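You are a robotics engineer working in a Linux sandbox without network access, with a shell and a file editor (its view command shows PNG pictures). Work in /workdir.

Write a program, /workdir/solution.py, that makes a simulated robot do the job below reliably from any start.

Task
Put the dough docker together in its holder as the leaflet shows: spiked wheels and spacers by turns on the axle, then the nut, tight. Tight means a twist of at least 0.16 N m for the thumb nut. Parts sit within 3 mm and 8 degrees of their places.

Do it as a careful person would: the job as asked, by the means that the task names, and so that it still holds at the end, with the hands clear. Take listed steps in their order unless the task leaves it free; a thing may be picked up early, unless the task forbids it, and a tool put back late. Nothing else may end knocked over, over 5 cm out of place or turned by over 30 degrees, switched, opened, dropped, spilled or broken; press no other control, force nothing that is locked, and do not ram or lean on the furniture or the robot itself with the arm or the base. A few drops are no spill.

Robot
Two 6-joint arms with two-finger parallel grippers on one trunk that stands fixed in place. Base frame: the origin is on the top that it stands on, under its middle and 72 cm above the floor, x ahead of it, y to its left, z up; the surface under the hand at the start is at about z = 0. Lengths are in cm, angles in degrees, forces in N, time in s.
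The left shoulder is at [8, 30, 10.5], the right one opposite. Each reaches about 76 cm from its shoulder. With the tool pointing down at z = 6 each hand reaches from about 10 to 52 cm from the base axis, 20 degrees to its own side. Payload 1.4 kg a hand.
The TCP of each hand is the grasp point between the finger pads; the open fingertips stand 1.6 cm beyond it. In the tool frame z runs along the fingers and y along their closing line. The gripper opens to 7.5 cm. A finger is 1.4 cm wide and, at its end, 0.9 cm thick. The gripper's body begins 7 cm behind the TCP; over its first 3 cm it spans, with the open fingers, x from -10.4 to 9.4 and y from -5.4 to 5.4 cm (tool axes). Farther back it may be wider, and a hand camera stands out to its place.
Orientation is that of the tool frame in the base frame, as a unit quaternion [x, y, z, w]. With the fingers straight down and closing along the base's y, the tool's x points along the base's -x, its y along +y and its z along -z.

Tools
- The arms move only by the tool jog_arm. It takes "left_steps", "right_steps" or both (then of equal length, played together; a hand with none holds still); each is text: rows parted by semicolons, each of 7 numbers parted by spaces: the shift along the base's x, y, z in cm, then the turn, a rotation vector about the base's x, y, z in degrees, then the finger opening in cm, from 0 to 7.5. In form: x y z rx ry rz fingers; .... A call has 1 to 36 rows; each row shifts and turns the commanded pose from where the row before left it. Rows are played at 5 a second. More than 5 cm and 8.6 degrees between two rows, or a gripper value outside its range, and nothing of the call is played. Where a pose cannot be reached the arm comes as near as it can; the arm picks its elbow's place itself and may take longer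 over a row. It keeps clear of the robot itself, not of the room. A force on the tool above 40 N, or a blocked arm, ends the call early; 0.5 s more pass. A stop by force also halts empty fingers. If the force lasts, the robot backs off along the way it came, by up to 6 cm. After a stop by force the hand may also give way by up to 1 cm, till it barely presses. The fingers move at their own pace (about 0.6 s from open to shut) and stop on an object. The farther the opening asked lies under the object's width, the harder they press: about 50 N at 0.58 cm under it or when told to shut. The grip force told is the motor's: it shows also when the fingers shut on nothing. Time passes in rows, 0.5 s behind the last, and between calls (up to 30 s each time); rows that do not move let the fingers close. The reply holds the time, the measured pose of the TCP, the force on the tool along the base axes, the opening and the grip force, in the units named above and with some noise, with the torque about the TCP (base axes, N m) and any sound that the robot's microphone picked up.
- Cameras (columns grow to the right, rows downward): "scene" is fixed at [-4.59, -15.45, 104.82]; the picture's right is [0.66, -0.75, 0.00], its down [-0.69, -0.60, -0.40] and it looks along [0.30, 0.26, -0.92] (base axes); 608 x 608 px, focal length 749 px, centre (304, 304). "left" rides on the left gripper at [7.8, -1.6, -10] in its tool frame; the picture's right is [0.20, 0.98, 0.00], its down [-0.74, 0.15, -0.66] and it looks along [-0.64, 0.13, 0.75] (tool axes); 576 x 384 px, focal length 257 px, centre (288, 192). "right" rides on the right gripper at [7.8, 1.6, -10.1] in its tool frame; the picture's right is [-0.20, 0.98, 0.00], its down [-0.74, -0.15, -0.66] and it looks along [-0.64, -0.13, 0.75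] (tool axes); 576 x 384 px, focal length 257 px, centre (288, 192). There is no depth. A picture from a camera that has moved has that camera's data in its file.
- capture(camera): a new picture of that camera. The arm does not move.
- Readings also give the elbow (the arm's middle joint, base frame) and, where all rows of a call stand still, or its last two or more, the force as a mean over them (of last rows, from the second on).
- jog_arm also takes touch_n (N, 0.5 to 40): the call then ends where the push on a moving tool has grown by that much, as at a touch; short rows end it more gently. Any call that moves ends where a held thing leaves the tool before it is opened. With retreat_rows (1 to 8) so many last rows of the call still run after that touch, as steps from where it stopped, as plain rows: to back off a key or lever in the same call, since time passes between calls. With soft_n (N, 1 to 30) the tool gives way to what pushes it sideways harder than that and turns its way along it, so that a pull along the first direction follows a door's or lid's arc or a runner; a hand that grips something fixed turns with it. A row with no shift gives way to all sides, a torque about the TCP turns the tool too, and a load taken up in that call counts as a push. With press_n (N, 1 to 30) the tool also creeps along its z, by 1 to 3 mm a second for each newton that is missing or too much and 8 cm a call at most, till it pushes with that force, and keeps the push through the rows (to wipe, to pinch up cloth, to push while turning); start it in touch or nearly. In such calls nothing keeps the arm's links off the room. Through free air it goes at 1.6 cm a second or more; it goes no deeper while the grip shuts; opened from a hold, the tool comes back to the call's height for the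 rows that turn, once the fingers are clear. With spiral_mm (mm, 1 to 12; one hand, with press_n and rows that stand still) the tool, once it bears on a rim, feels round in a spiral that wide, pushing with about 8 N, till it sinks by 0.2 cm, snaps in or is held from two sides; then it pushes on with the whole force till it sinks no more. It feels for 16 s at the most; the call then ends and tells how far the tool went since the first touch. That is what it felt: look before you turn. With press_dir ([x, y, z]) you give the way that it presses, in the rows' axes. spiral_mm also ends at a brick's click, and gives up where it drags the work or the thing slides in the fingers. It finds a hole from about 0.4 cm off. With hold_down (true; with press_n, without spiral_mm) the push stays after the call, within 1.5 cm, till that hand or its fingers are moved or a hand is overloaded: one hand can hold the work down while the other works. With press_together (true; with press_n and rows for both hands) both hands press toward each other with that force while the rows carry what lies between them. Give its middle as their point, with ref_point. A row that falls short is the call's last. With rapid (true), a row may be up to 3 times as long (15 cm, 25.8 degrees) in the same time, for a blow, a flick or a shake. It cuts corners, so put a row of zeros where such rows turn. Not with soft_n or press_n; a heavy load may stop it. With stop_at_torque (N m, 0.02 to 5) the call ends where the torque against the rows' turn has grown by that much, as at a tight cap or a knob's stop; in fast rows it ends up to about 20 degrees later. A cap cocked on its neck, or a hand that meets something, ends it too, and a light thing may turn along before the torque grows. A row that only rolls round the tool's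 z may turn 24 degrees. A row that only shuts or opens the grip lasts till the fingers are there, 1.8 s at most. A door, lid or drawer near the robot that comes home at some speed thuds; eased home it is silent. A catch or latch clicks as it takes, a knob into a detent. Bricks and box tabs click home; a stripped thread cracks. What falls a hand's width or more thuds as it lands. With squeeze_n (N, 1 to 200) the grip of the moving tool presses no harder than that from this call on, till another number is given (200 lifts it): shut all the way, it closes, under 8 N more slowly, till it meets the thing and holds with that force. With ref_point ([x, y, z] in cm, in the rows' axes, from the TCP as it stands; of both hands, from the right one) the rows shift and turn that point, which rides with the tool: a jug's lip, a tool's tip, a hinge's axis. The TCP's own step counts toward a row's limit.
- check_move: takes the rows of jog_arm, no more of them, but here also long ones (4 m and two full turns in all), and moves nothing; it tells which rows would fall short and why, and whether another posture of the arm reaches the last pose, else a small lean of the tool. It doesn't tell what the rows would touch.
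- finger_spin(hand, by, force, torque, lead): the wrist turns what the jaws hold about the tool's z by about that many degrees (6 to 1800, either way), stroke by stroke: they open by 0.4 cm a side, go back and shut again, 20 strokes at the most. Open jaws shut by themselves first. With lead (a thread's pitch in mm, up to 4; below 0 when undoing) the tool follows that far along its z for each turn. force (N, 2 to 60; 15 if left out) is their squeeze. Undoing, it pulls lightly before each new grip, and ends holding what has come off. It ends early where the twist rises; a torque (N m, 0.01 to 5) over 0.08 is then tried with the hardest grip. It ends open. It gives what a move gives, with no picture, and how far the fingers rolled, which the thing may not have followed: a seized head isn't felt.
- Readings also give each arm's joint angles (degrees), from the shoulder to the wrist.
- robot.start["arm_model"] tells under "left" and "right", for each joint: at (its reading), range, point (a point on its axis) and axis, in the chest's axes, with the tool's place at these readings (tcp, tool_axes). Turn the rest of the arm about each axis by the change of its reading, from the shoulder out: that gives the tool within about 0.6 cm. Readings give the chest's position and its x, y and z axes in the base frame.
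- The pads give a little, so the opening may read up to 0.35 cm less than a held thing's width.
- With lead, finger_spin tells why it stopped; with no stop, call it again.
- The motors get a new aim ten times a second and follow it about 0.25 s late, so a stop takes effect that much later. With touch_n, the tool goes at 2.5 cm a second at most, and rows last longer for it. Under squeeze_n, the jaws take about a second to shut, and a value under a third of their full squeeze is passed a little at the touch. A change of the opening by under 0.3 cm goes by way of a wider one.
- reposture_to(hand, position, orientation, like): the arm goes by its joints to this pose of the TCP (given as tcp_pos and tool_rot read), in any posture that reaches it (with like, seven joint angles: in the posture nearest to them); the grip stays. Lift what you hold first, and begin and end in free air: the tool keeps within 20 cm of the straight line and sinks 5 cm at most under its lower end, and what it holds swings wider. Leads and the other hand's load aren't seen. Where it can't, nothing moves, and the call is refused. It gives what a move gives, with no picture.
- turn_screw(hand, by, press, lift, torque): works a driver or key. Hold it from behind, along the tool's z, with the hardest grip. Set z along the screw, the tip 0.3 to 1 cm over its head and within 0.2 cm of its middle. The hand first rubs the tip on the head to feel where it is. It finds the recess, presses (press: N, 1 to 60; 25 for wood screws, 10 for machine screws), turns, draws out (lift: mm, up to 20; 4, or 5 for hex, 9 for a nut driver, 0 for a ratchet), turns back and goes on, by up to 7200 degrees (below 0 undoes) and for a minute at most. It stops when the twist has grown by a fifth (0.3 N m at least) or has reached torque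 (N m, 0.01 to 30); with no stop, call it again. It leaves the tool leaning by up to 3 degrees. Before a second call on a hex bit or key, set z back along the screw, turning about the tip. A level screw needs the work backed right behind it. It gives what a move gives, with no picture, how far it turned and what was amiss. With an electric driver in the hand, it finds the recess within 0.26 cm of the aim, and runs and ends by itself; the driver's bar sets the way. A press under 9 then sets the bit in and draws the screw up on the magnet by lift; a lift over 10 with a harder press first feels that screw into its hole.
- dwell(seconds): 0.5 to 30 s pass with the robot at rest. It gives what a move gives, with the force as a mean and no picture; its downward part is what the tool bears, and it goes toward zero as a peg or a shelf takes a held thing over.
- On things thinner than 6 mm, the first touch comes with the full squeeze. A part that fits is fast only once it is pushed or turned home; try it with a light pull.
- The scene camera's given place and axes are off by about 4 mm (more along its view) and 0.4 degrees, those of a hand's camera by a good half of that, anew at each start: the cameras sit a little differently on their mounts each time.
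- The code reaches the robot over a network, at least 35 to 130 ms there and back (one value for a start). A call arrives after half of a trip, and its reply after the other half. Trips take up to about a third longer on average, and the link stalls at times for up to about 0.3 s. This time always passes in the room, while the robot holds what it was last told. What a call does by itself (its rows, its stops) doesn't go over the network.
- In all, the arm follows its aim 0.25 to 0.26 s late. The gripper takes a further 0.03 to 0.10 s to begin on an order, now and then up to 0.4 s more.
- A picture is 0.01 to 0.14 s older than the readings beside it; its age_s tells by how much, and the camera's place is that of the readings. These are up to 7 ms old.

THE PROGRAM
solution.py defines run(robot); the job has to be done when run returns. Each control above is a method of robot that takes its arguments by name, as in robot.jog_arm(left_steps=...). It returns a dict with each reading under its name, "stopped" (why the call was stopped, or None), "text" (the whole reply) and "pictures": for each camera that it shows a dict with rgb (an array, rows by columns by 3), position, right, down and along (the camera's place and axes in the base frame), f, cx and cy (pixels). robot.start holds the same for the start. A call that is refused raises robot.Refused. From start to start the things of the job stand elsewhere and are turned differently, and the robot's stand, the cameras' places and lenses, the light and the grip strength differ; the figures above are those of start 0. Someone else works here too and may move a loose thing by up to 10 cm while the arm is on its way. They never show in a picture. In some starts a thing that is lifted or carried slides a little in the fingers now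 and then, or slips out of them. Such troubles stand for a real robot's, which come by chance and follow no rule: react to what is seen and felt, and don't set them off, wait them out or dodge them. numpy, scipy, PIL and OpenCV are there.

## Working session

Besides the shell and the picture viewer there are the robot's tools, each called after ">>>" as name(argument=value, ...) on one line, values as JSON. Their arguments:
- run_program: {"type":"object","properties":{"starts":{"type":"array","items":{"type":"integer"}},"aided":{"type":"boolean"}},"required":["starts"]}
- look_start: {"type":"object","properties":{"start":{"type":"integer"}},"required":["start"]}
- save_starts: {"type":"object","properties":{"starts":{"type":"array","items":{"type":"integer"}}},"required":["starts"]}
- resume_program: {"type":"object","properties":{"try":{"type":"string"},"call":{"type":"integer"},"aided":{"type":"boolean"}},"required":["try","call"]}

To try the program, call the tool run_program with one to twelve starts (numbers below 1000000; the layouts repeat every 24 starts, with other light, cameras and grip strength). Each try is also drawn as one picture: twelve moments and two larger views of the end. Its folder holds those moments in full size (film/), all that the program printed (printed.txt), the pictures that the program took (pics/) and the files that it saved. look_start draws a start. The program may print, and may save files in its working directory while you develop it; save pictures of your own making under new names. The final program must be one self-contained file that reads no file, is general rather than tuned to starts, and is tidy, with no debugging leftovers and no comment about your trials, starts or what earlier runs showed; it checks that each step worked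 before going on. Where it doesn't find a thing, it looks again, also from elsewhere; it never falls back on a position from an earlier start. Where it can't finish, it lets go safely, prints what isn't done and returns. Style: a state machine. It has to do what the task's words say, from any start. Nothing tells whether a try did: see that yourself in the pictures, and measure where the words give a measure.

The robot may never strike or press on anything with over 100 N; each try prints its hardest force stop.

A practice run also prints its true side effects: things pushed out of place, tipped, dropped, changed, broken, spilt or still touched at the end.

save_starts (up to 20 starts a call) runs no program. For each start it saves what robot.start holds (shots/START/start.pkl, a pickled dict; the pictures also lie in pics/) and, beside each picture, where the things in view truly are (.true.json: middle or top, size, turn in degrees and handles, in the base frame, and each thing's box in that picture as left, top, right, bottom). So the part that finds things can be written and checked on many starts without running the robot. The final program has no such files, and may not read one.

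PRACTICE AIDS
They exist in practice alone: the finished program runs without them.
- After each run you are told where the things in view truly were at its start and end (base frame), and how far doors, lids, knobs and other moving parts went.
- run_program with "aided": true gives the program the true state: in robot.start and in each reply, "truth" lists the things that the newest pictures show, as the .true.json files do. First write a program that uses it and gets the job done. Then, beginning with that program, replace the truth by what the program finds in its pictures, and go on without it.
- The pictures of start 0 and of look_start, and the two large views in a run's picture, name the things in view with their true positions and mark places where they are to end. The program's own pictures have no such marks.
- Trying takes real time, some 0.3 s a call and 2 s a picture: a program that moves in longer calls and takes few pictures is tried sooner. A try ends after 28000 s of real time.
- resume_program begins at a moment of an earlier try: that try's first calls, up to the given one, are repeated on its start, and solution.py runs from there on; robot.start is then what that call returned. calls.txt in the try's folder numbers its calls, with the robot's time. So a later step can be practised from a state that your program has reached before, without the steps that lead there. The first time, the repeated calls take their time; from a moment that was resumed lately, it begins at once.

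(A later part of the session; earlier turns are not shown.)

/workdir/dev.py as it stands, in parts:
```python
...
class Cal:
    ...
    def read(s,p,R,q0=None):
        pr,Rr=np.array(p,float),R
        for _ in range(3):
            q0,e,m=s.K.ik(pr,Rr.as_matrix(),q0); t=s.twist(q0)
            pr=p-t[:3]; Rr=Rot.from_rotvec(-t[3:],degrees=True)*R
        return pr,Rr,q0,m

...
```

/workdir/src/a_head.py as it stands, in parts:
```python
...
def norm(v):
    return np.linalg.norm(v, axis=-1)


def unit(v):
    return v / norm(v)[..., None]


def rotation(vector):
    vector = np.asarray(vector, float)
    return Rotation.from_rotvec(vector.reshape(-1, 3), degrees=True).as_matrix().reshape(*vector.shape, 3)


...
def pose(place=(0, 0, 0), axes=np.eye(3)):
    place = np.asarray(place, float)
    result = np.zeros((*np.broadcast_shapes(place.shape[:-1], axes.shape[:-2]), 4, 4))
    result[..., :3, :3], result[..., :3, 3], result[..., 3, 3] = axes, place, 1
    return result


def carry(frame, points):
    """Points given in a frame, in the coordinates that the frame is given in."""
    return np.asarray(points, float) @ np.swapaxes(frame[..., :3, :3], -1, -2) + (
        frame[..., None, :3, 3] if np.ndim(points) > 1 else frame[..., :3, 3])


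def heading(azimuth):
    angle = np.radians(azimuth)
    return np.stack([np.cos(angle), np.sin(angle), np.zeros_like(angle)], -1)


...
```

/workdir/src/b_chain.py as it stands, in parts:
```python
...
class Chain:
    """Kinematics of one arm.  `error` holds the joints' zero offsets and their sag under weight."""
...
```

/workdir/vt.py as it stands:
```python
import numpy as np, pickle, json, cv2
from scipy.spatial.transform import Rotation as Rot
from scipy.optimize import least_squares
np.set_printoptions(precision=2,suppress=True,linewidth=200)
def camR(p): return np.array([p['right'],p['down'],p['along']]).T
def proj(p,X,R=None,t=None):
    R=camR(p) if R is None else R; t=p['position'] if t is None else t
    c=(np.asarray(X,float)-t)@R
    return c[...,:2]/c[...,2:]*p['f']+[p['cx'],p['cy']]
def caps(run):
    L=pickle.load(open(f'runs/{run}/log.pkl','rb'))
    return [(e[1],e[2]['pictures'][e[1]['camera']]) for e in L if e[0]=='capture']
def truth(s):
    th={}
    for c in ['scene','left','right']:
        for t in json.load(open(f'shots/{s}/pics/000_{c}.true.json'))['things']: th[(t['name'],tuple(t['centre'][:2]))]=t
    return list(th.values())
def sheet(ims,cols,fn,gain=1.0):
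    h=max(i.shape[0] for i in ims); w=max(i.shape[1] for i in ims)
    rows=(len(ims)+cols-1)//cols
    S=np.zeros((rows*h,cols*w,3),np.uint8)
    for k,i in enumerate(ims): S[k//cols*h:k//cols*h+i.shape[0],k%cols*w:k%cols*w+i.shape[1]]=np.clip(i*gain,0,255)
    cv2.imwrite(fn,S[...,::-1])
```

View /workdir/v/a.png

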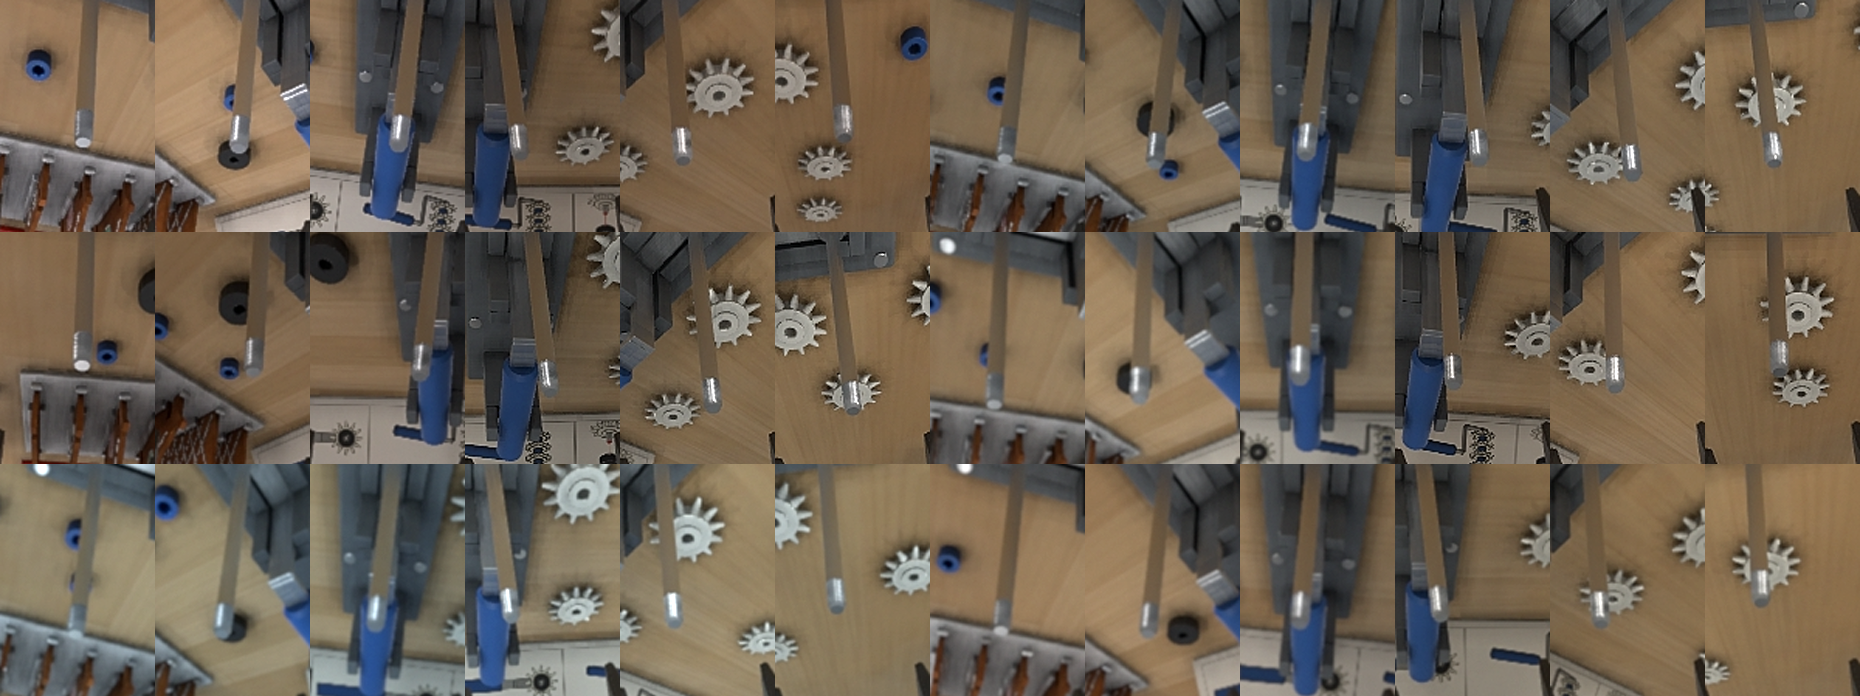

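View /workdir/v/b.png

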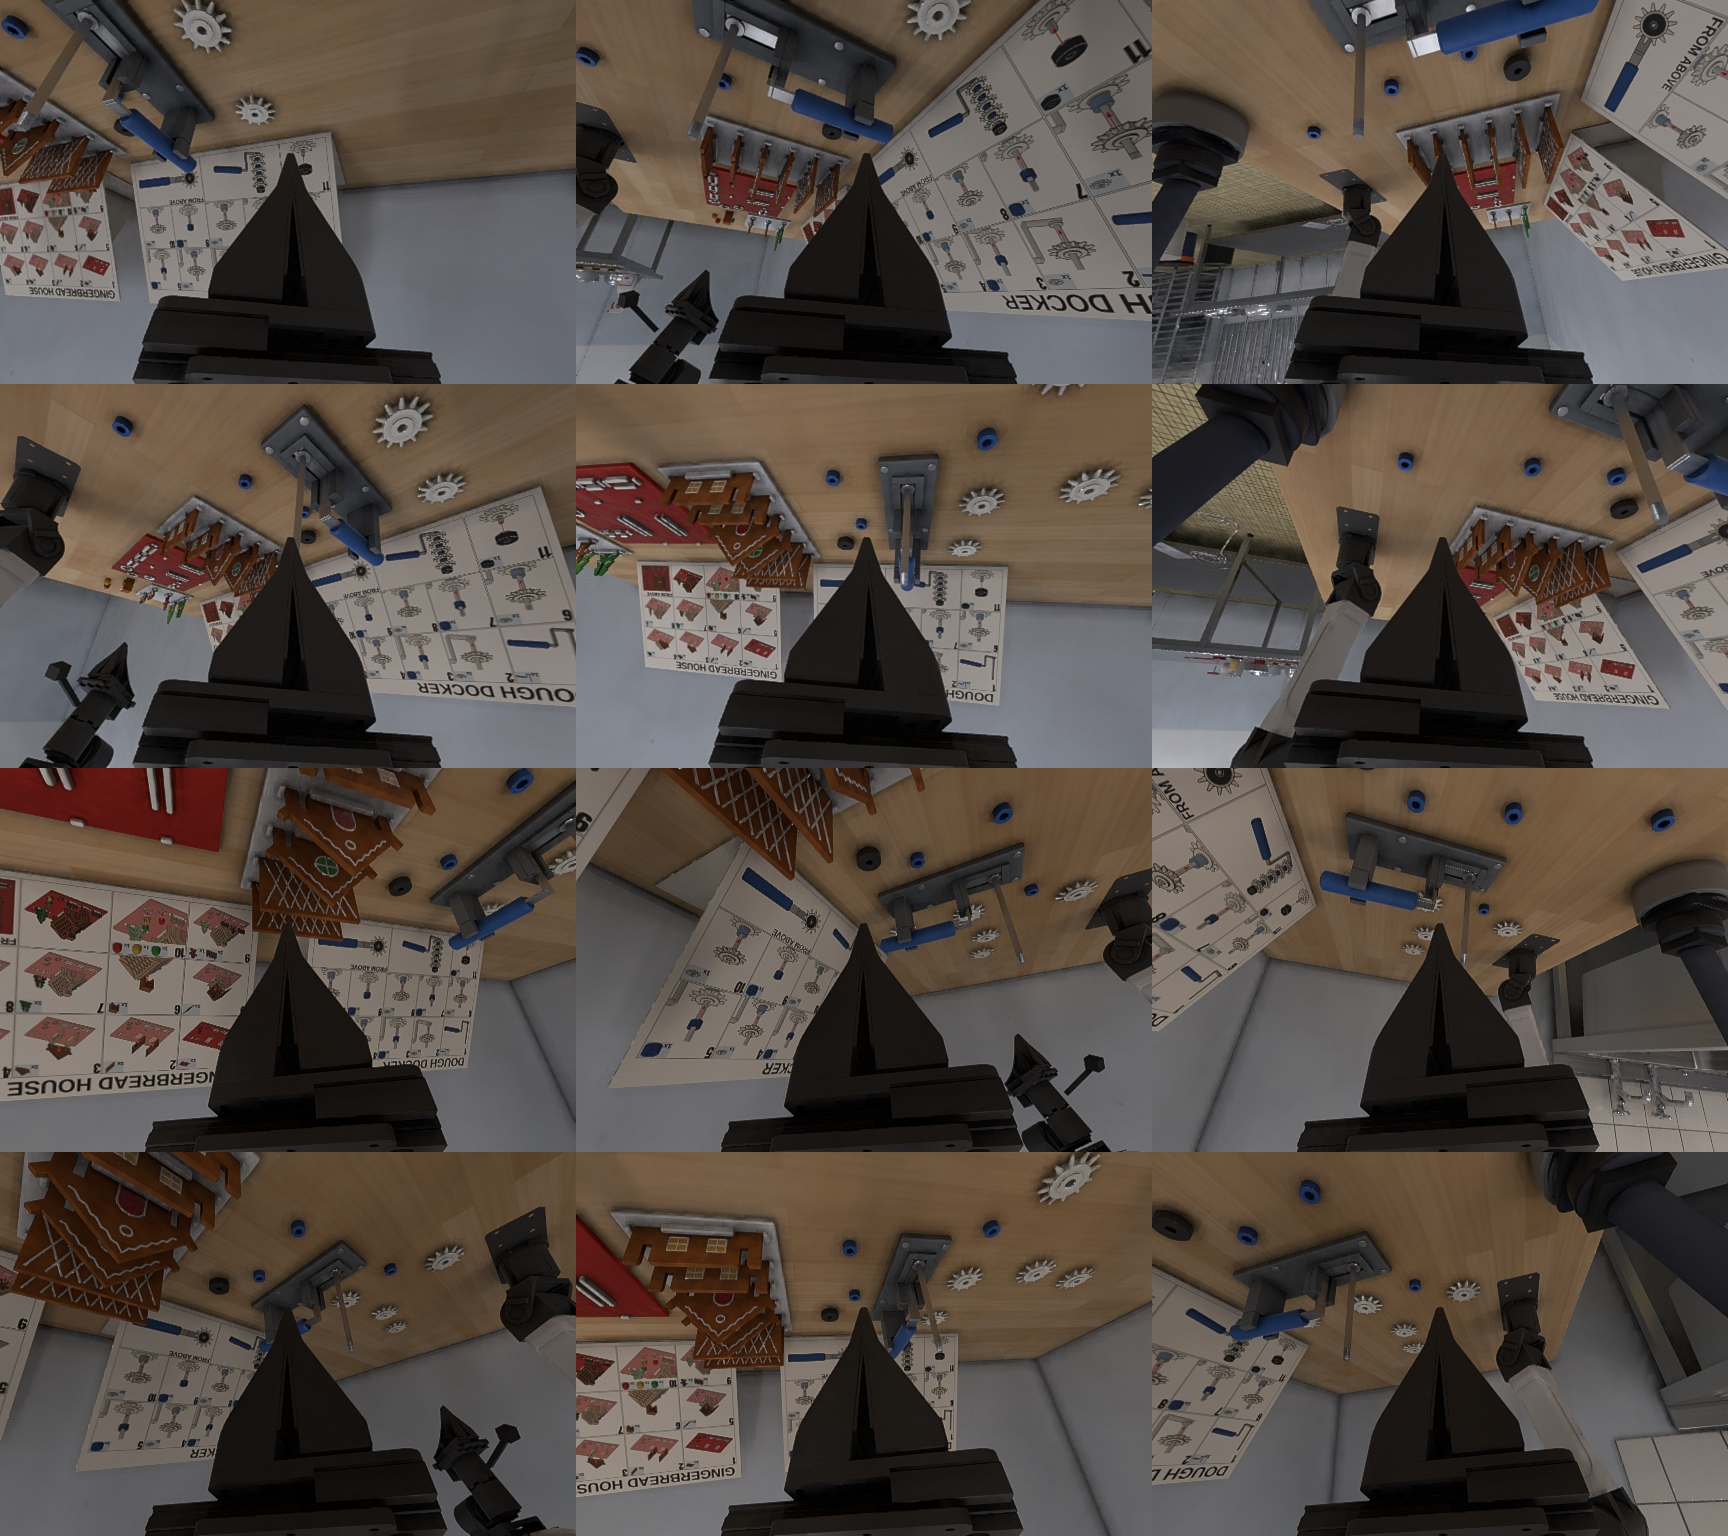

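```bash
cd /workdir; cat > t3.py <<'EOF'
from vt import *
def wood(rgb):
    L=np.log(cv2.GaussianBlur(rgb.astype(np.float32),(0,0),.7)+4); a=L[...,0]-L[...,2]; b=L[...,1]-(L[...,0]+L[...,2])/2; v=L.mean(-1)
    m=(a>.33)&(a<1.1)&(np.abs(b)<.2)&(v>3.6)
    c=np.array([np.median(x[m]) for x in(a,b,v)])
    for _ in range(2):
        m=(np.abs(a-c[0])<.15)&(np.abs(b-c[1])<.05)&(v>3.6); c=np.array([np.median(x[m]) for x in(a,b,v)])
    return np.dstack([a,b,v])-c,c
if __name__=='__main__':
  for s in (4,10,16,23,7,2):
    C=caps(f'016_start{s}')
    for cam in('scene','left','right'):
        cs=np.array([wood(p['rgb'])[1] for m,p in C if m['camera']==cam]); print(s,cam,cs.mean(0),cs.std(0))
  ims=[]
  for s,k in ((4,0),(7,4),(16,5),(4,9),(7,12),(23,20)):
    p=caps(f'016_start{s}')[k][1]; F,c=wood(p['rgb']); F=F[:384,:576] if k else F[100:484,:576]
    ims+=[p['rgb'][:220] if k else p['rgb'][200:420,:576]]+[cv2.applyColorMap(np.clip(128+F[:220 if k else 320][-220:,:,i]*g,0,255).astype(np.uint8),cv2.COLORMAP_JET)[...,::-1] for i,g in((0,128),(2,100))]
  sheet(ims,3,'v/a.png')
EOF
python t3.py
```

```text
4 scene [0.5  0.03 4.72] [0. 0. 0.]
4 left [0.43 0.03 4.49] [0.02 0.   0.09]
4 right [0.53 0.04 4.32] [0.02 0.   0.07]
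10 scene [0.42 0.04 4.35] [0. 0. 0.]
10 left [0.41 0.05 4.38] [0.02 0.   0.06]
10 right [0.47 0.05 4.4 ] [0.02 0.   0.05]
16 scene [0.51 0.04 4.36] [0. 0. 0.]
16 left [0.47 0.03 4.31] [0.02 0.   0.1 ]
16 right [0.49 0.05 4.35] [0.01 0.   0.07]
23 scene [0.53 0.05 4.43] [0. 0. 0.]
23 left [0.43 0.05 4.46] [0.02 0.   0.08]
23 right [0.53 0.05 4.41] [0.01 0.   0.05]
7 scene [0.36 0.06 4.57] [0. 0. 0.]
7 left [0.33 0.06 4.47] [0.1  0.03 0.26]
7 right [0.37 0.06 4.59] [0.01 0.   0.06]
2 scene [0.48 0.06 4.49] [0. 0. 0.]
2 left [0.47 0.05 4.44] [0.02 0.   0.07]
2 right [0.52 0.06 4.42] [0.01 0.   0.06]
```

View /workdir/v/a.png

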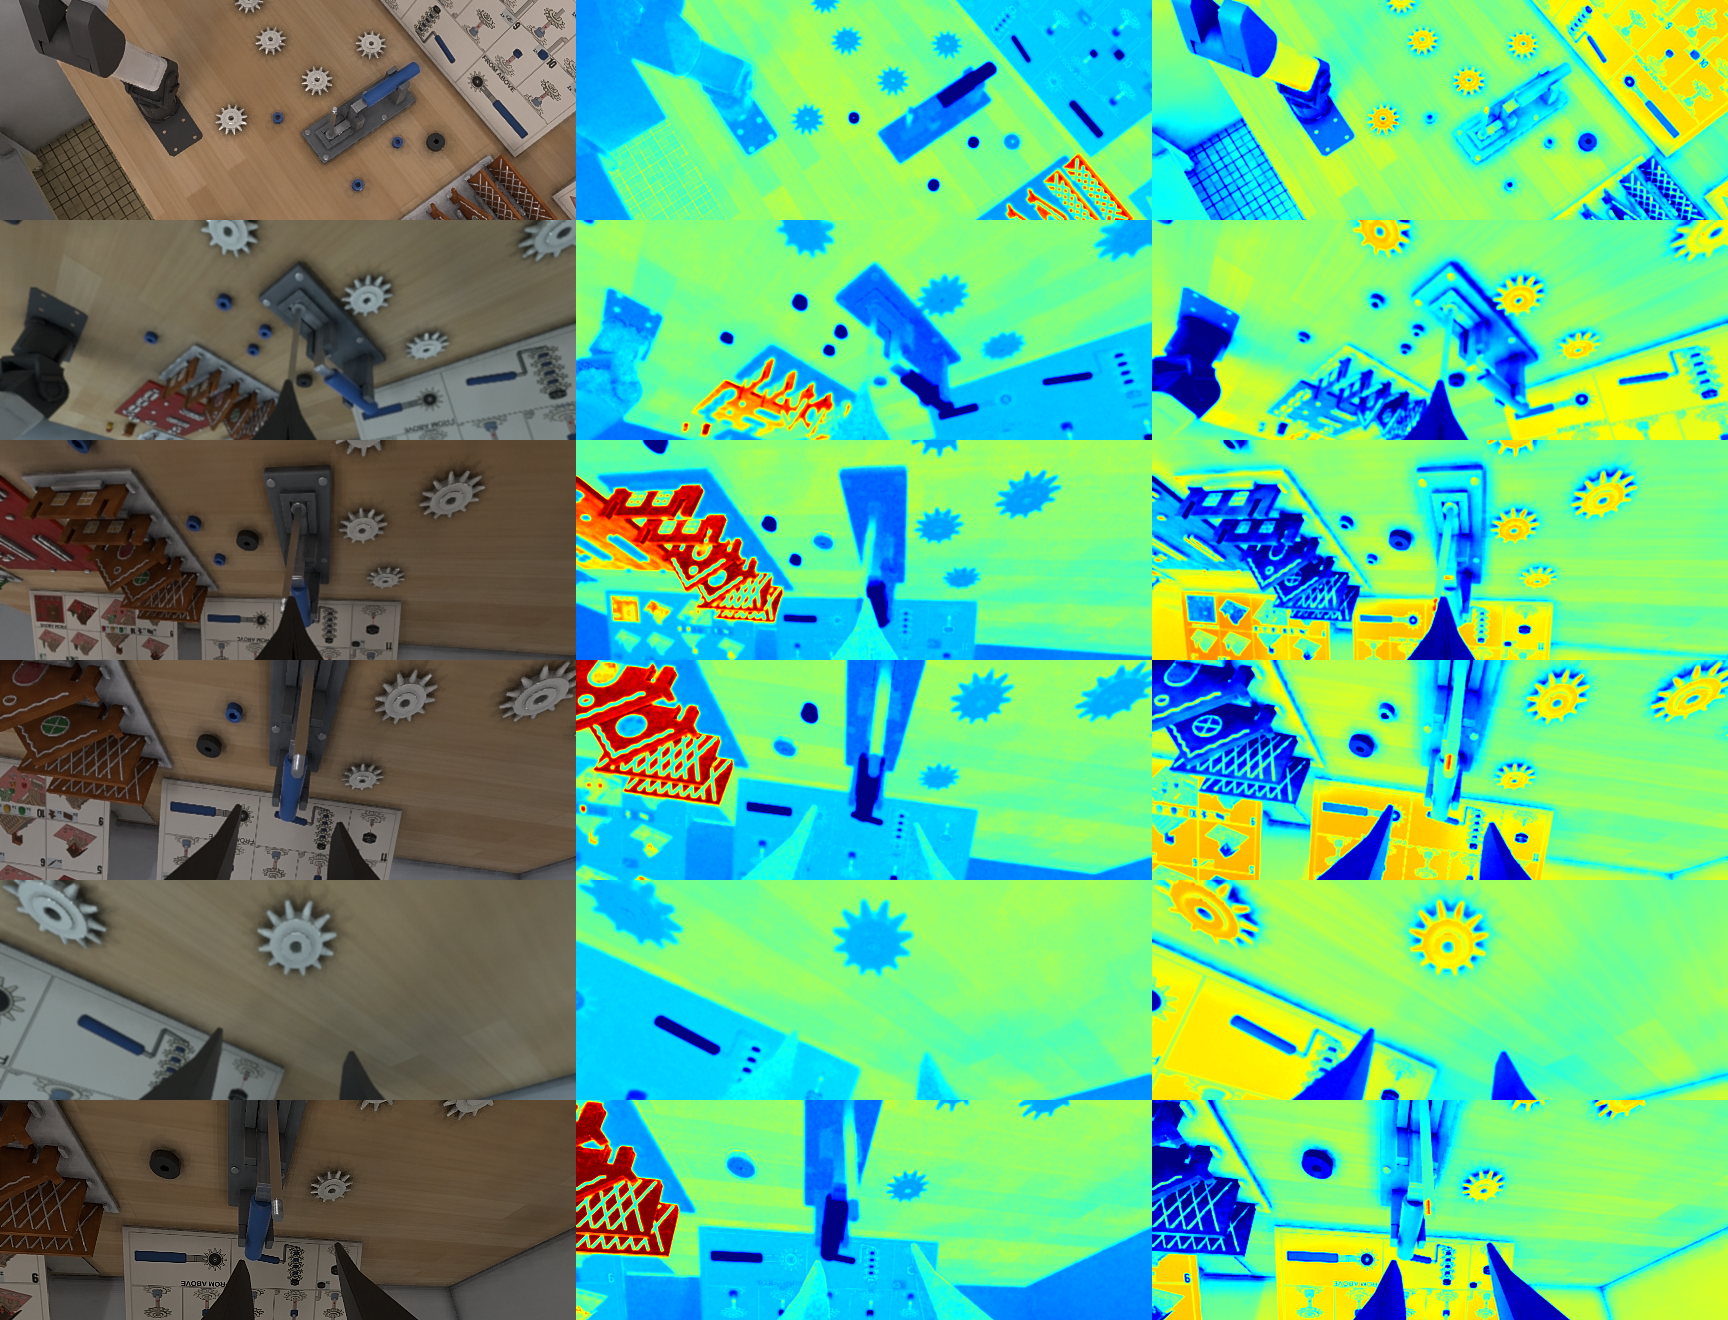

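```bash
cd /workdir; python - <<'EOF'
from vt import *
def chroma(rgb):
    L=np.log(rgb.astype(np.float32)+4); return L[...,0]-L[...,2]
ims=[];im2=[]
for s in (4,10,16,23,7,2):
    for m,p in caps(f'016_start{s}'):
        if m['tag']=='axle':
            a=chroma(p['rgb'])[85:150,265:315]; a=np.clip(255*(a+.2)/.8,0,255)
            im=cv2.resize(np.dstack([a]*3).astype(np.uint8),None,fx=3,fy=3,interpolation=cv2.INTER_CUBIC); ims.append(im)
sheet(ims,12,'v/a.png')
for run,ks in (('011_start0',(1,3,11,13)),('015_start0',(1,3))):
    C=caps(run)
    for k in ks:
        p=C[k][1]; im=cv2.resize(p['rgb'][115:215,215:365],None,fx=4,fy=4,interpolation=cv2.INTER_CUBIC); im2.append(np.clip(im*1.6,0,255))
sheet(im2,3,'v/b.png')
EOF
```

```text
(no output)
```

View /workdir/v/a.png

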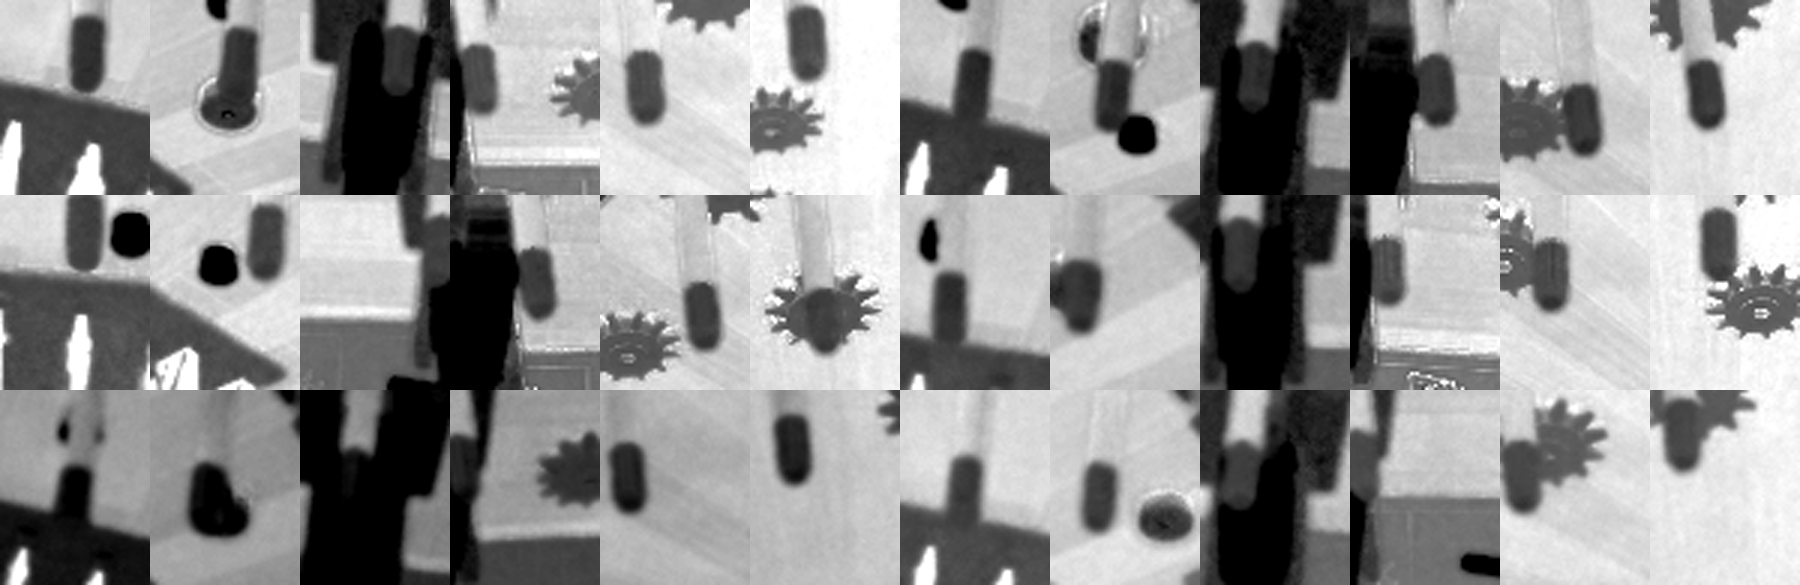

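View /workdir/v/b.png

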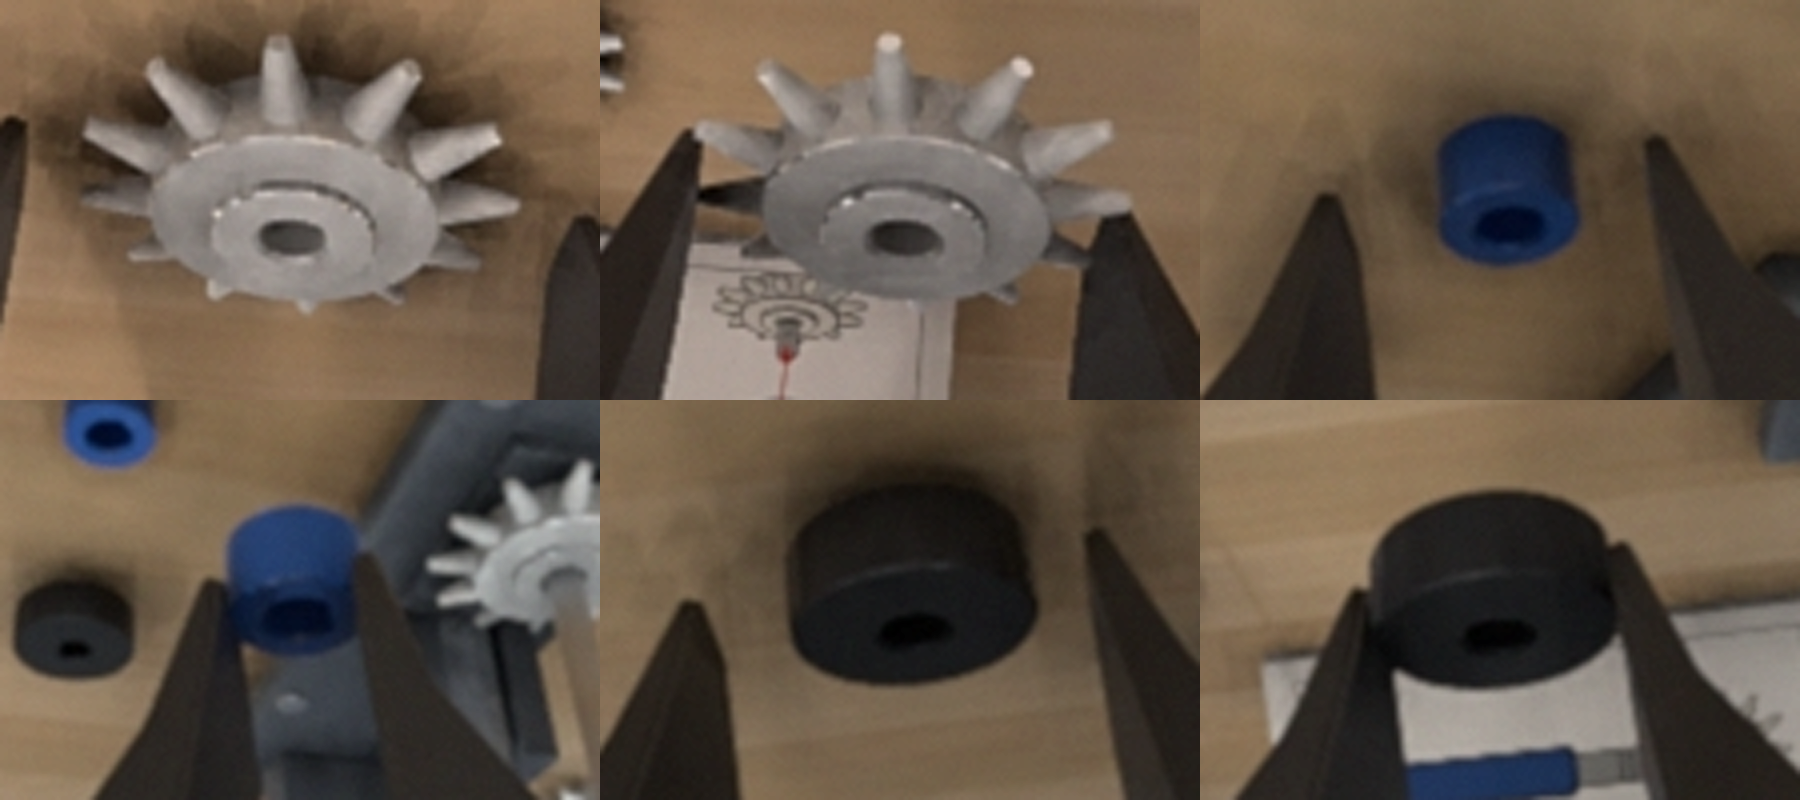

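```bash
cd /workdir; cat > src/c_things.py <<'EOF'


# ---------------------------------------------------------------- the things of the job

def ring(radius, z=0.0, count=32):
    return radius * heading(np.arange(count) * 360 / count) + z * UP


def drum(radius, low, high, top_radius=None, count=32):
    return np.vstack([ring(radius, low, count), ring(top_radius or radius, high, count)])


def block(x0, x1, y0, y1, z0, z1):
    return np.array([(x, y, z) for x in (x0, x1) for y in (y0, y1) for z in (z0, z1)], float)


@dataclass(frozen=True, eq=False)
class Kind:
    name: str
    radius: float
    height: float
    solids: list            # convex pieces about the middle
    core: float = 0.0       # radius of what is solid seen from above
    widths: tuple = ()      # finger openings that a good grip reads
    opening: float = 0.0
    period: float = 0.0     # the turn after which it looks the same; 0 if round


SPIKE = drum(0.42, 1.75, 2.9, 0.13, 12) @ rotation([0, 90, 0]).T
WHEEL = Kind("wheel", 2.9, 1.4, [drum(1.8, -0.5, 0.5), drum(1.0, -0.7, 0.7)]
             + [SPIKE @ rotation(30 * k * UP).T for k in range(12)], 1.9, (5.2, 6.0), 7.2, 30)
SPACER = Kind("spacer", 0.95, 1.2, [drum(0.95, -0.6, 0.6)], 0.9, (1.5, 2.0), 3.4)
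NUT = Kind("nut", 1.6, 1.7, [drum(1.6, -0.45, 0.85)], 1.5, (2.85, 3.3), 4.6)
THREAD = Kind("thread", 0.4, 1.4, [np.vstack([drum(0.4, -1.4, -0.1), ring(0.3)])])
ORDER = [WHEEL, SPACER] * 4 + [WHEEL, NUT]

# The holder with the frame in it, in axes at the foot of the axle with x along the handle.
PLATE = block(-4, 16.5, -3.5, 3.5, 0, 1)
HANDLE = block(6.6, 17.8, -1.2, 1.2, 6.7, 9.1)
HOLDER = [PLATE, HANDLE, block(-2, 5, -2, 2, 0, 2), block(3.6, 6.6, -2.2, 2.2, 0, 8.4),
          block(12.7, 14.7, -2.3, 2.3, 0, 9.1)]
FIRST_SEAT, AXLE_TOP = 2.0, 15.4
EOF
cat > src/d_view.py <<'EOF'


# ---------------------------------------------------------------- pictures

GRID_STEP = 0.25
GRID = np.stack(np.meshgrid(np.arange(-8, 70, GRID_STEP), np.arange(-58, 58, GRID_STEP), [0.0], indexing="ij"), -1)[:, :, 0]


def sample(image, spots, outside=0.0):
    spots = np.asarray(spots, np.float32)
    return cv2.remap(np.asarray(image, np.float32), spots.reshape(-1, spots.shape[-2], 2), None, cv2.INTER_LINEAR,
                     borderValue=outside).reshape(*spots.shape[:-1], *image.shape[2:])


def mean_within(image, inner, outer):
    """The mean of a map of the table over a ring round each cell."""
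    steps = np.arange(-int(outer / GRID_STEP), int(outer / GRID_STEP) + 1) * GRID_STEP
    radius = np.hypot(*np.meshgrid(steps, steps))
    kernel = ((radius >= inner) & (radius <= outer)).astype(np.float32)
    return cv2.filter2D(image, -1, kernel / kernel.sum())


class View:
    """One picture, with its colours taken relative to the table's wood."""

    def __init__(self, camera, picture, q=None):
        self.camera, self.q, self.f = camera, q, picture["f"]
        self.middle = np.array([picture["cx"], picture["cy"]]) - 0.5
        axes = np.transpose([picture[key] for key in ("right", "down", "along")])
        self.told = self.pose = pose(picture["position"], Rotation.from_matrix(axes).as_matrix())
        self.sights = []
        light = np.log(cv2.GaussianBlur(picture["rgb"].astype(np.float32), (0, 0), 0.7) + 4)
        warmth, bright = light[..., 0] - light[..., 2], light.mean(-1)
        green = light[..., 1] - bright
        wood = (warmth > 0.24) & (warmth < 0.8) & (np.abs(green - 0.03) < 0.06) & (bright > 3.8)
        for _ in range(3):
            tone = [np.median(image[wood]) if wood.any() else 0 for image in (warmth, green, bright)]
            wood = (np.abs(warmth - tone[0]) < 0.15) & (np.abs(green - tone[1]) < 0.05) & (bright > tone[2] - 0.9)
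        self.warmth, self.bright, self.wood = warmth - tone[0], bright - tone[2], wood
        self.hidden = np.zeros(wood.shape, np.uint8)

    def pixels(self, points):
        local = (points - self.pose[:3, 3]) @ self.pose[:3, :3]
        return self.middle + self.f * local[..., :2] / np.maximum(local[..., 2:], 0.5)

    def ray(self, pixel):
        return self.pose[:3, :3] @ np.append((pixel - self.middle) / self.f, 1)

    def at_height(self, pixel, z):
        ray = self.ray(pixel)
        return self.pose[:3, 3] + ray * (z - self.pose[2, 3]) / ray[2]

    def slope(self, point):
        """How a point's pixel changes as the point moves."""
        x, y, z = (point - self.pose[:3, 3]) @ self.pose[:3, :3]
        return self.f / z * np.array([[1, 0, -x / z], [0, 1, -y / z]]) @ self.pose[:3, :3].T

    def cover(self, solids, rim=0):
        """The pixels that some convex solids cover."""
        mask = np.zeros_like(self.hidden)
        for solid in solids:
            ahead = solid[(solid - self.pose[:3, 3]) @ self.pose[:3, 2] > 1]
            if len(ahead) > 2:
                cv2.fillConvexPoly(mask, cv2.convexHull(self.pixels(ahead).round().astype(np.int32)), 1)
        return cv2.dilate(mask, np.ones((2 * rim + 1,) * 2, np.uint8))

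    def from_above(self, image, z=0.0, outside=0.0):
        return sample(image, self.pixels(GRID + z * UP), outside)

    def coloured_like(self, kind):
        grey = (self.warmth < -0.22) & (self.warmth > -0.7)
        return {WHEEL: grey & (self.bright > -0.15), SPACER: self.warmth < -0.8, THREAD: grey,
                NUT: (self.bright < -0.7) & (self.warmth > -0.75) & (self.warmth < 0.1)}[kind]

    def outline(self, solids):
        """Points on the silhouette of some convex solids, and the outward normals there."""
        spots = [self.pixels(solid) for solid in solids]
        corner = np.vstack(spots).min(0) - 1
        mask = np.zeros(np.minimum((np.vstack(spots).max(0) + 1 - corner) * 4, 2000).astype(int)[::-1], np.uint8)
        for spot in spots:
            cv2.fillConvexPoly(mask, cv2.convexHull(((spot - corner) * 4).round().astype(np.int32)), 1)
        line = max(cv2.findContours(mask, cv2.RETR_EXTERNAL, cv2.CHAIN_APPROX_NONE)[0], key=len)[:, 0] / 4 + corner
        along = ndimage.gaussian_filter1d(line, 3, axis=0, order=1, mode="wrap")
        every = max(2, len(line) // 250)
        return line[::every], unit(along[::every, ::-1] * [-1, 1] + 1e-9)

    def match(self, kind, frame, reach):
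        """Shift a thing's silhouette onto the edges in the picture: the shift in pixels, and the fit from 0 to 1."""
        points, normals = self.outline([carry(frame, solid) for solid in kind.solids])
        image, contrast = {NUT: (self.bright, 0.8), SPACER: (self.warmth, 1.0)}.get(kind, (self.warmth, 0.4))
        edges = np.dstack([cv2.Sobel(image, -1, *way) for way in ((1, 0), (0, 1))]) * (0.5 / contrast)
        seen = sample(self.hidden, points, 1) < 0.5
        if seen.mean() < 0.35:
            return np.zeros(2), 0.0
        points, normals, shift = points[seen], normals[seen], np.zeros(2)
        for step, count in ((1.0, int(reach)), (0.3, 3), (0.06, 4)):
            steps = np.arange(-count, count + 1) * step
            shifts = shift + np.stack(np.meshgrid(steps, steps), -1).reshape(-1, 2)
            fits = np.tanh(np.sum(sample(edges, points + shifts[:, None]) * normals, -1)).mean(1)
            shift = shifts[fits.argmax()]
        return shift, fits.max() * np.sqrt(seen.mean())

    def measure(self, kind, place, reach=3, yaw=None):
        """Look for an upright thing near a place."""
        def trial(turn, within):
            return (*self.match(kind, pose(place, rotation(turn * UP)), within), turn)

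        if kind.period and yaw is None:
            yaw = max((trial(turn, reach) for turn in np.arange(0, kind.period, 5)), key=lambda t: t[1])[2]
        turns = yaw + np.array([-2.0, 0, 2]) if kind.period else [0.0]
        shift, fit, yaw = max((trial(turn, reach) for turn in turns), key=lambda t: t[1])
        return Sight(kind, self.pixels(place) + shift, fit, yaw)

    def parts(self):
        """The parts that lie on the table in this picture."""
        found, wood = [], self.from_above(self.wood)
        for kind in (WHEEL, SPACER, NUT):
            like = self.from_above(self.coloured_like(kind) & (self.hidden == 0), kind.height / 2)
            around = (kind.radius + 0.6, kind.radius + 1.5)
            score = mean_within(like, 0, kind.core) - mean_within(like, *around)
            peaks = (score > 0.45) & (score == ndimage.maximum_filter(score, int(2 * kind.radius / GRID_STEP)))
            for place in GRID[peaks & (mean_within(wood, *around) > 0.3)] + kind.height / 2 * UP:
                scale = self.f / norm(place - self.pose[:3, 3])
                if scale * kind.radius > 4 and all(norm(self.pixels(place) - s.pixel) > scale for s in found):
                    sight = self.measure(kind, place, 2 + 0.5 * scale)
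                    found.append(self.measure(kind, self.at_height(sight.pixel, place[2]), 1, sight.yaw))
        return [sight for sight in found if sight.fit > GOOD_FIT]


@dataclass
class Sight:
    kind: Kind
    pixel: np.ndarray
    fit: float
    yaw: float = 0.0
    mark: object = None
EOF
cat > lib.py <<'EOF'
import numpy as np, pickle, sys, glob, time
LINK_MASS=np.array([1.5,1.0,.45,.4,.7]); JOINT_MARGIN=2.5; GOOD_FIT=0.0
for f in sorted(glob.glob('/workdir/src/[a-e]_*.py')): exec(open(f).read())
np.set_printoptions(precision=2,suppress=True,linewidth=200)
KIND={'spiked wheel':WHEEL,'spacer':SPACER,'thumb nut':NUT}
def load(run):
    L=pickle.load(open(f'/workdir/runs/{run}/log.pkl','rb')); st=L[0][1]
    chest=pose(st['chest position'],np.array(st['chest axes']).T); C={h:Chain(st['arm_model'][h],chest) for h in HANDS}
    V=[];T={}
    for e in L:
        if e[0]=='capture':
            c=e[1]['camera']; p=e[2]['pictures'][c]
            v=View(c,p,None if c=='scene' else np.array(e[1]['read'][c+'_joint angles'])[C[c].joints]); v.tag=e[1]['tag']; v.rgb=p['rgb']; v.read=e[1]['read']; v.truth=e[2].get('truth',[]); V.append(v)
            for t in v.truth:
                if t['name'] in KIND: T[tuple(t['centre'])]=t
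    return st,C,V,list(T.values())
EOF
cat > t4.py <<'EOF'
from lib import *
from vt import sheet
S={}
for s in (4,10,16,23,7,2):
    st,C,V,T=load(f'016_start{s}'); t0=time.time(); ims=[]
    for v in V:
        v.sights=v.parts(); im=(v.rgb*1.3).clip(0,255).astype(np.uint8)
        for g in v.sights:
            pts,n=v.outline([carry(pose(v.at_height(g.pixel,g.kind.height/2),rotation(g.yaw*UP)),x) for x in g.kind.solids])
            for p in pts: im[int(np.clip(p[1]+.5,0,im.shape[0]-1)),int(np.clip(p[0]+.5,0,im.shape[1]-1))]=(0,255,0)
            cv2.putText(im,'%s%.0f'%(g.kind.name[0],100*g.fit),tuple((g.pixel+[8,-8]).astype(int).tolist()),0,.45,(255,255,0),1)
        ims.append(im[:260] if v.camera!='scene' else im[200:460,:576])
    print(s,len(V),(time.time()-t0)/len(V),sum(len(v.sights) for v in V))
    sheet(ims[:18],3,f'v/s{s}.png')
EOF
python t4.py
```

```text
4 29 1.300142214216035 396
10 31 1.3416006642003213 478
16 25 1.0975529384613036 339
23 29 1.0343900302360798 434
7 29 1.0938614730177254 453
2 31 1.2771922849839734 458
```

View /workdir/v/s7.png

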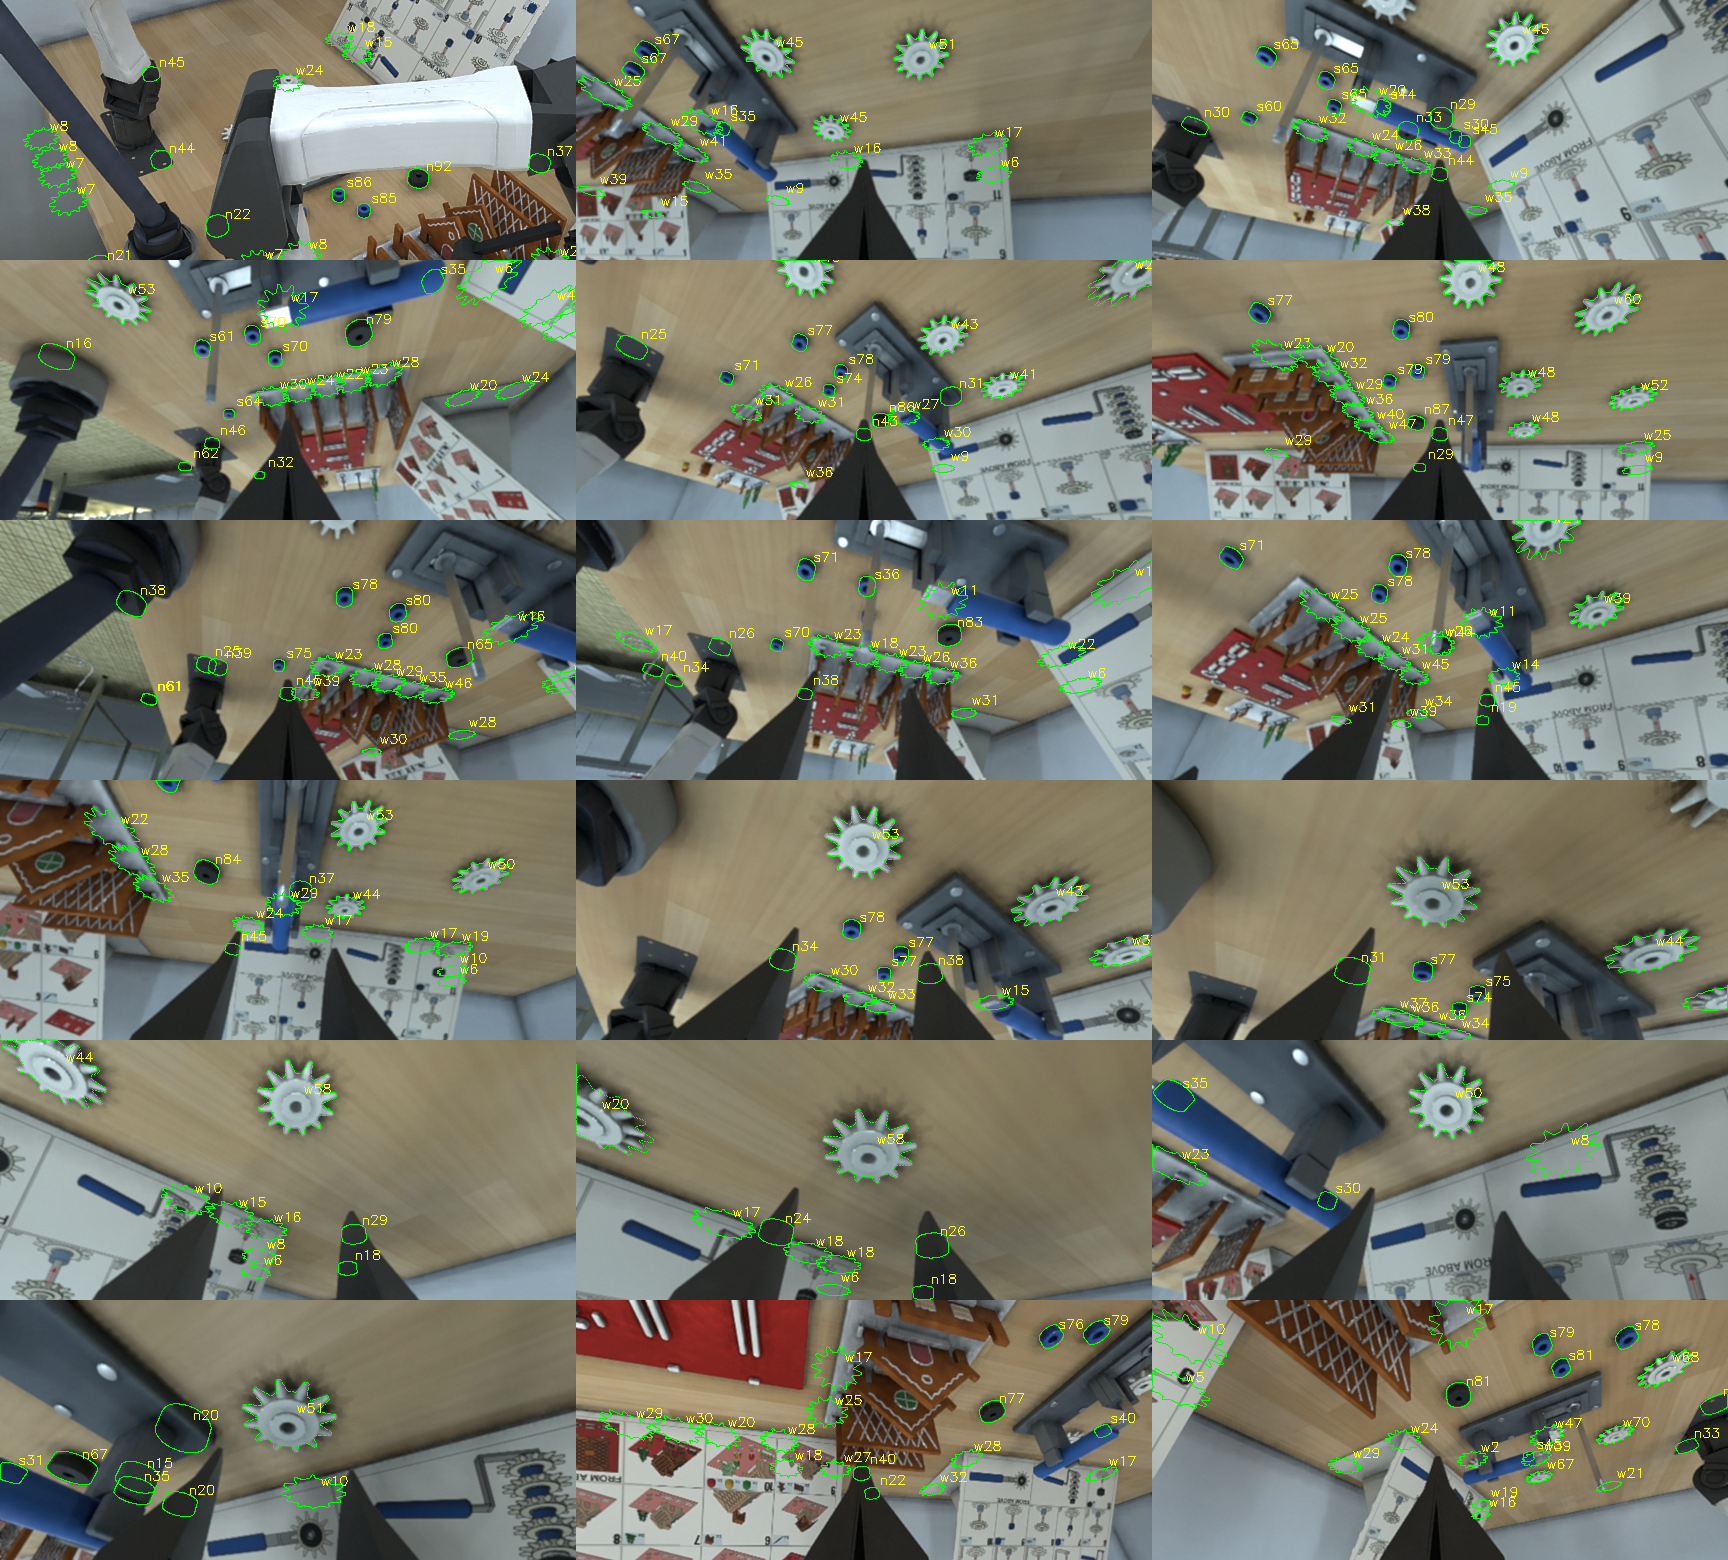

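```bash
cd /workdir; python - <<'EOF'
s=open('src/d_view.py').read()
s=s.replace("""            shift = shifts[fits.argmax()]
        return shift, fits.max() * np.sqrt(seen.mean())
""","""            shift = shifts[fits.argmax()]
        found = sample(edges, points + shift)
        return shift, np.mean(np.sum(found * normals, -1) / (norm(found) + 0.1))
""")
s=s.replace("peaks = (score > 0.45)","peaks = (score > 0.55)").replace("(mean_within(wood, *around) > 0.3)","(mean_within(wood, *around) > 0.4)")
open('src/d_view.py','w').write(s)
EOF
cat > t4.py <<'EOF'
from lib import *
from vt import sheet
import pickle
rec=[]
for s in (4,10,16,23,7,2):
    st,C,V,T=load(f'016_start{s}'); t0=time.time(); ims=[]
    for k,v in enumerate(V):
        v.sights=v.parts()
        for g in v.sights:
            bx=[t for t in v.truth if KIND.get(t['name']) is g.kind and t['box'][0]<g.pixel[0]<t['box'][2] and t['box'][1]<g.pixel[1]<t['box'][3]]
            p=v.at_height(g.pixel,g.kind.height/2)
            rec.append((s,k,g.kind.name,g.fit,bool(bx),g.pixel,v.f/norm(p-v.pose[:3,3]),bx[0]['centre'] if bx else None,g.yaw,bx[0]['yaw'] if bx else None))
    print(s,len(V),(time.time()-t0)/len(V),sum(len(v.sights) for v in V),sum(t['name'] in KIND for v in V for t in v.truth))
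pickle.dump(rec,open('v/rec.pkl','wb'))
for n in('wheel','spacer','nut'):
    for ok in(1,0): print(n,ok,np.histogram([r[3] for r in rec if r[2]==n and r[4]==ok],np.arange(0,1.01,.05))[0])
EOF
python t4.py
```

```text
Traceback (most recent call last):
  File "/workdir/t4.py", line 10, in <module>
    bx=[t for t in v.truth if KIND.get(t['name']) is g.kind and t['box'][0]<g.pixel[0]<t['box'][2] and t['box'][1]<g.pixel[1]<t['box'][3]]
                                                                ~^^^^^^^
KeyError: 'box'
```

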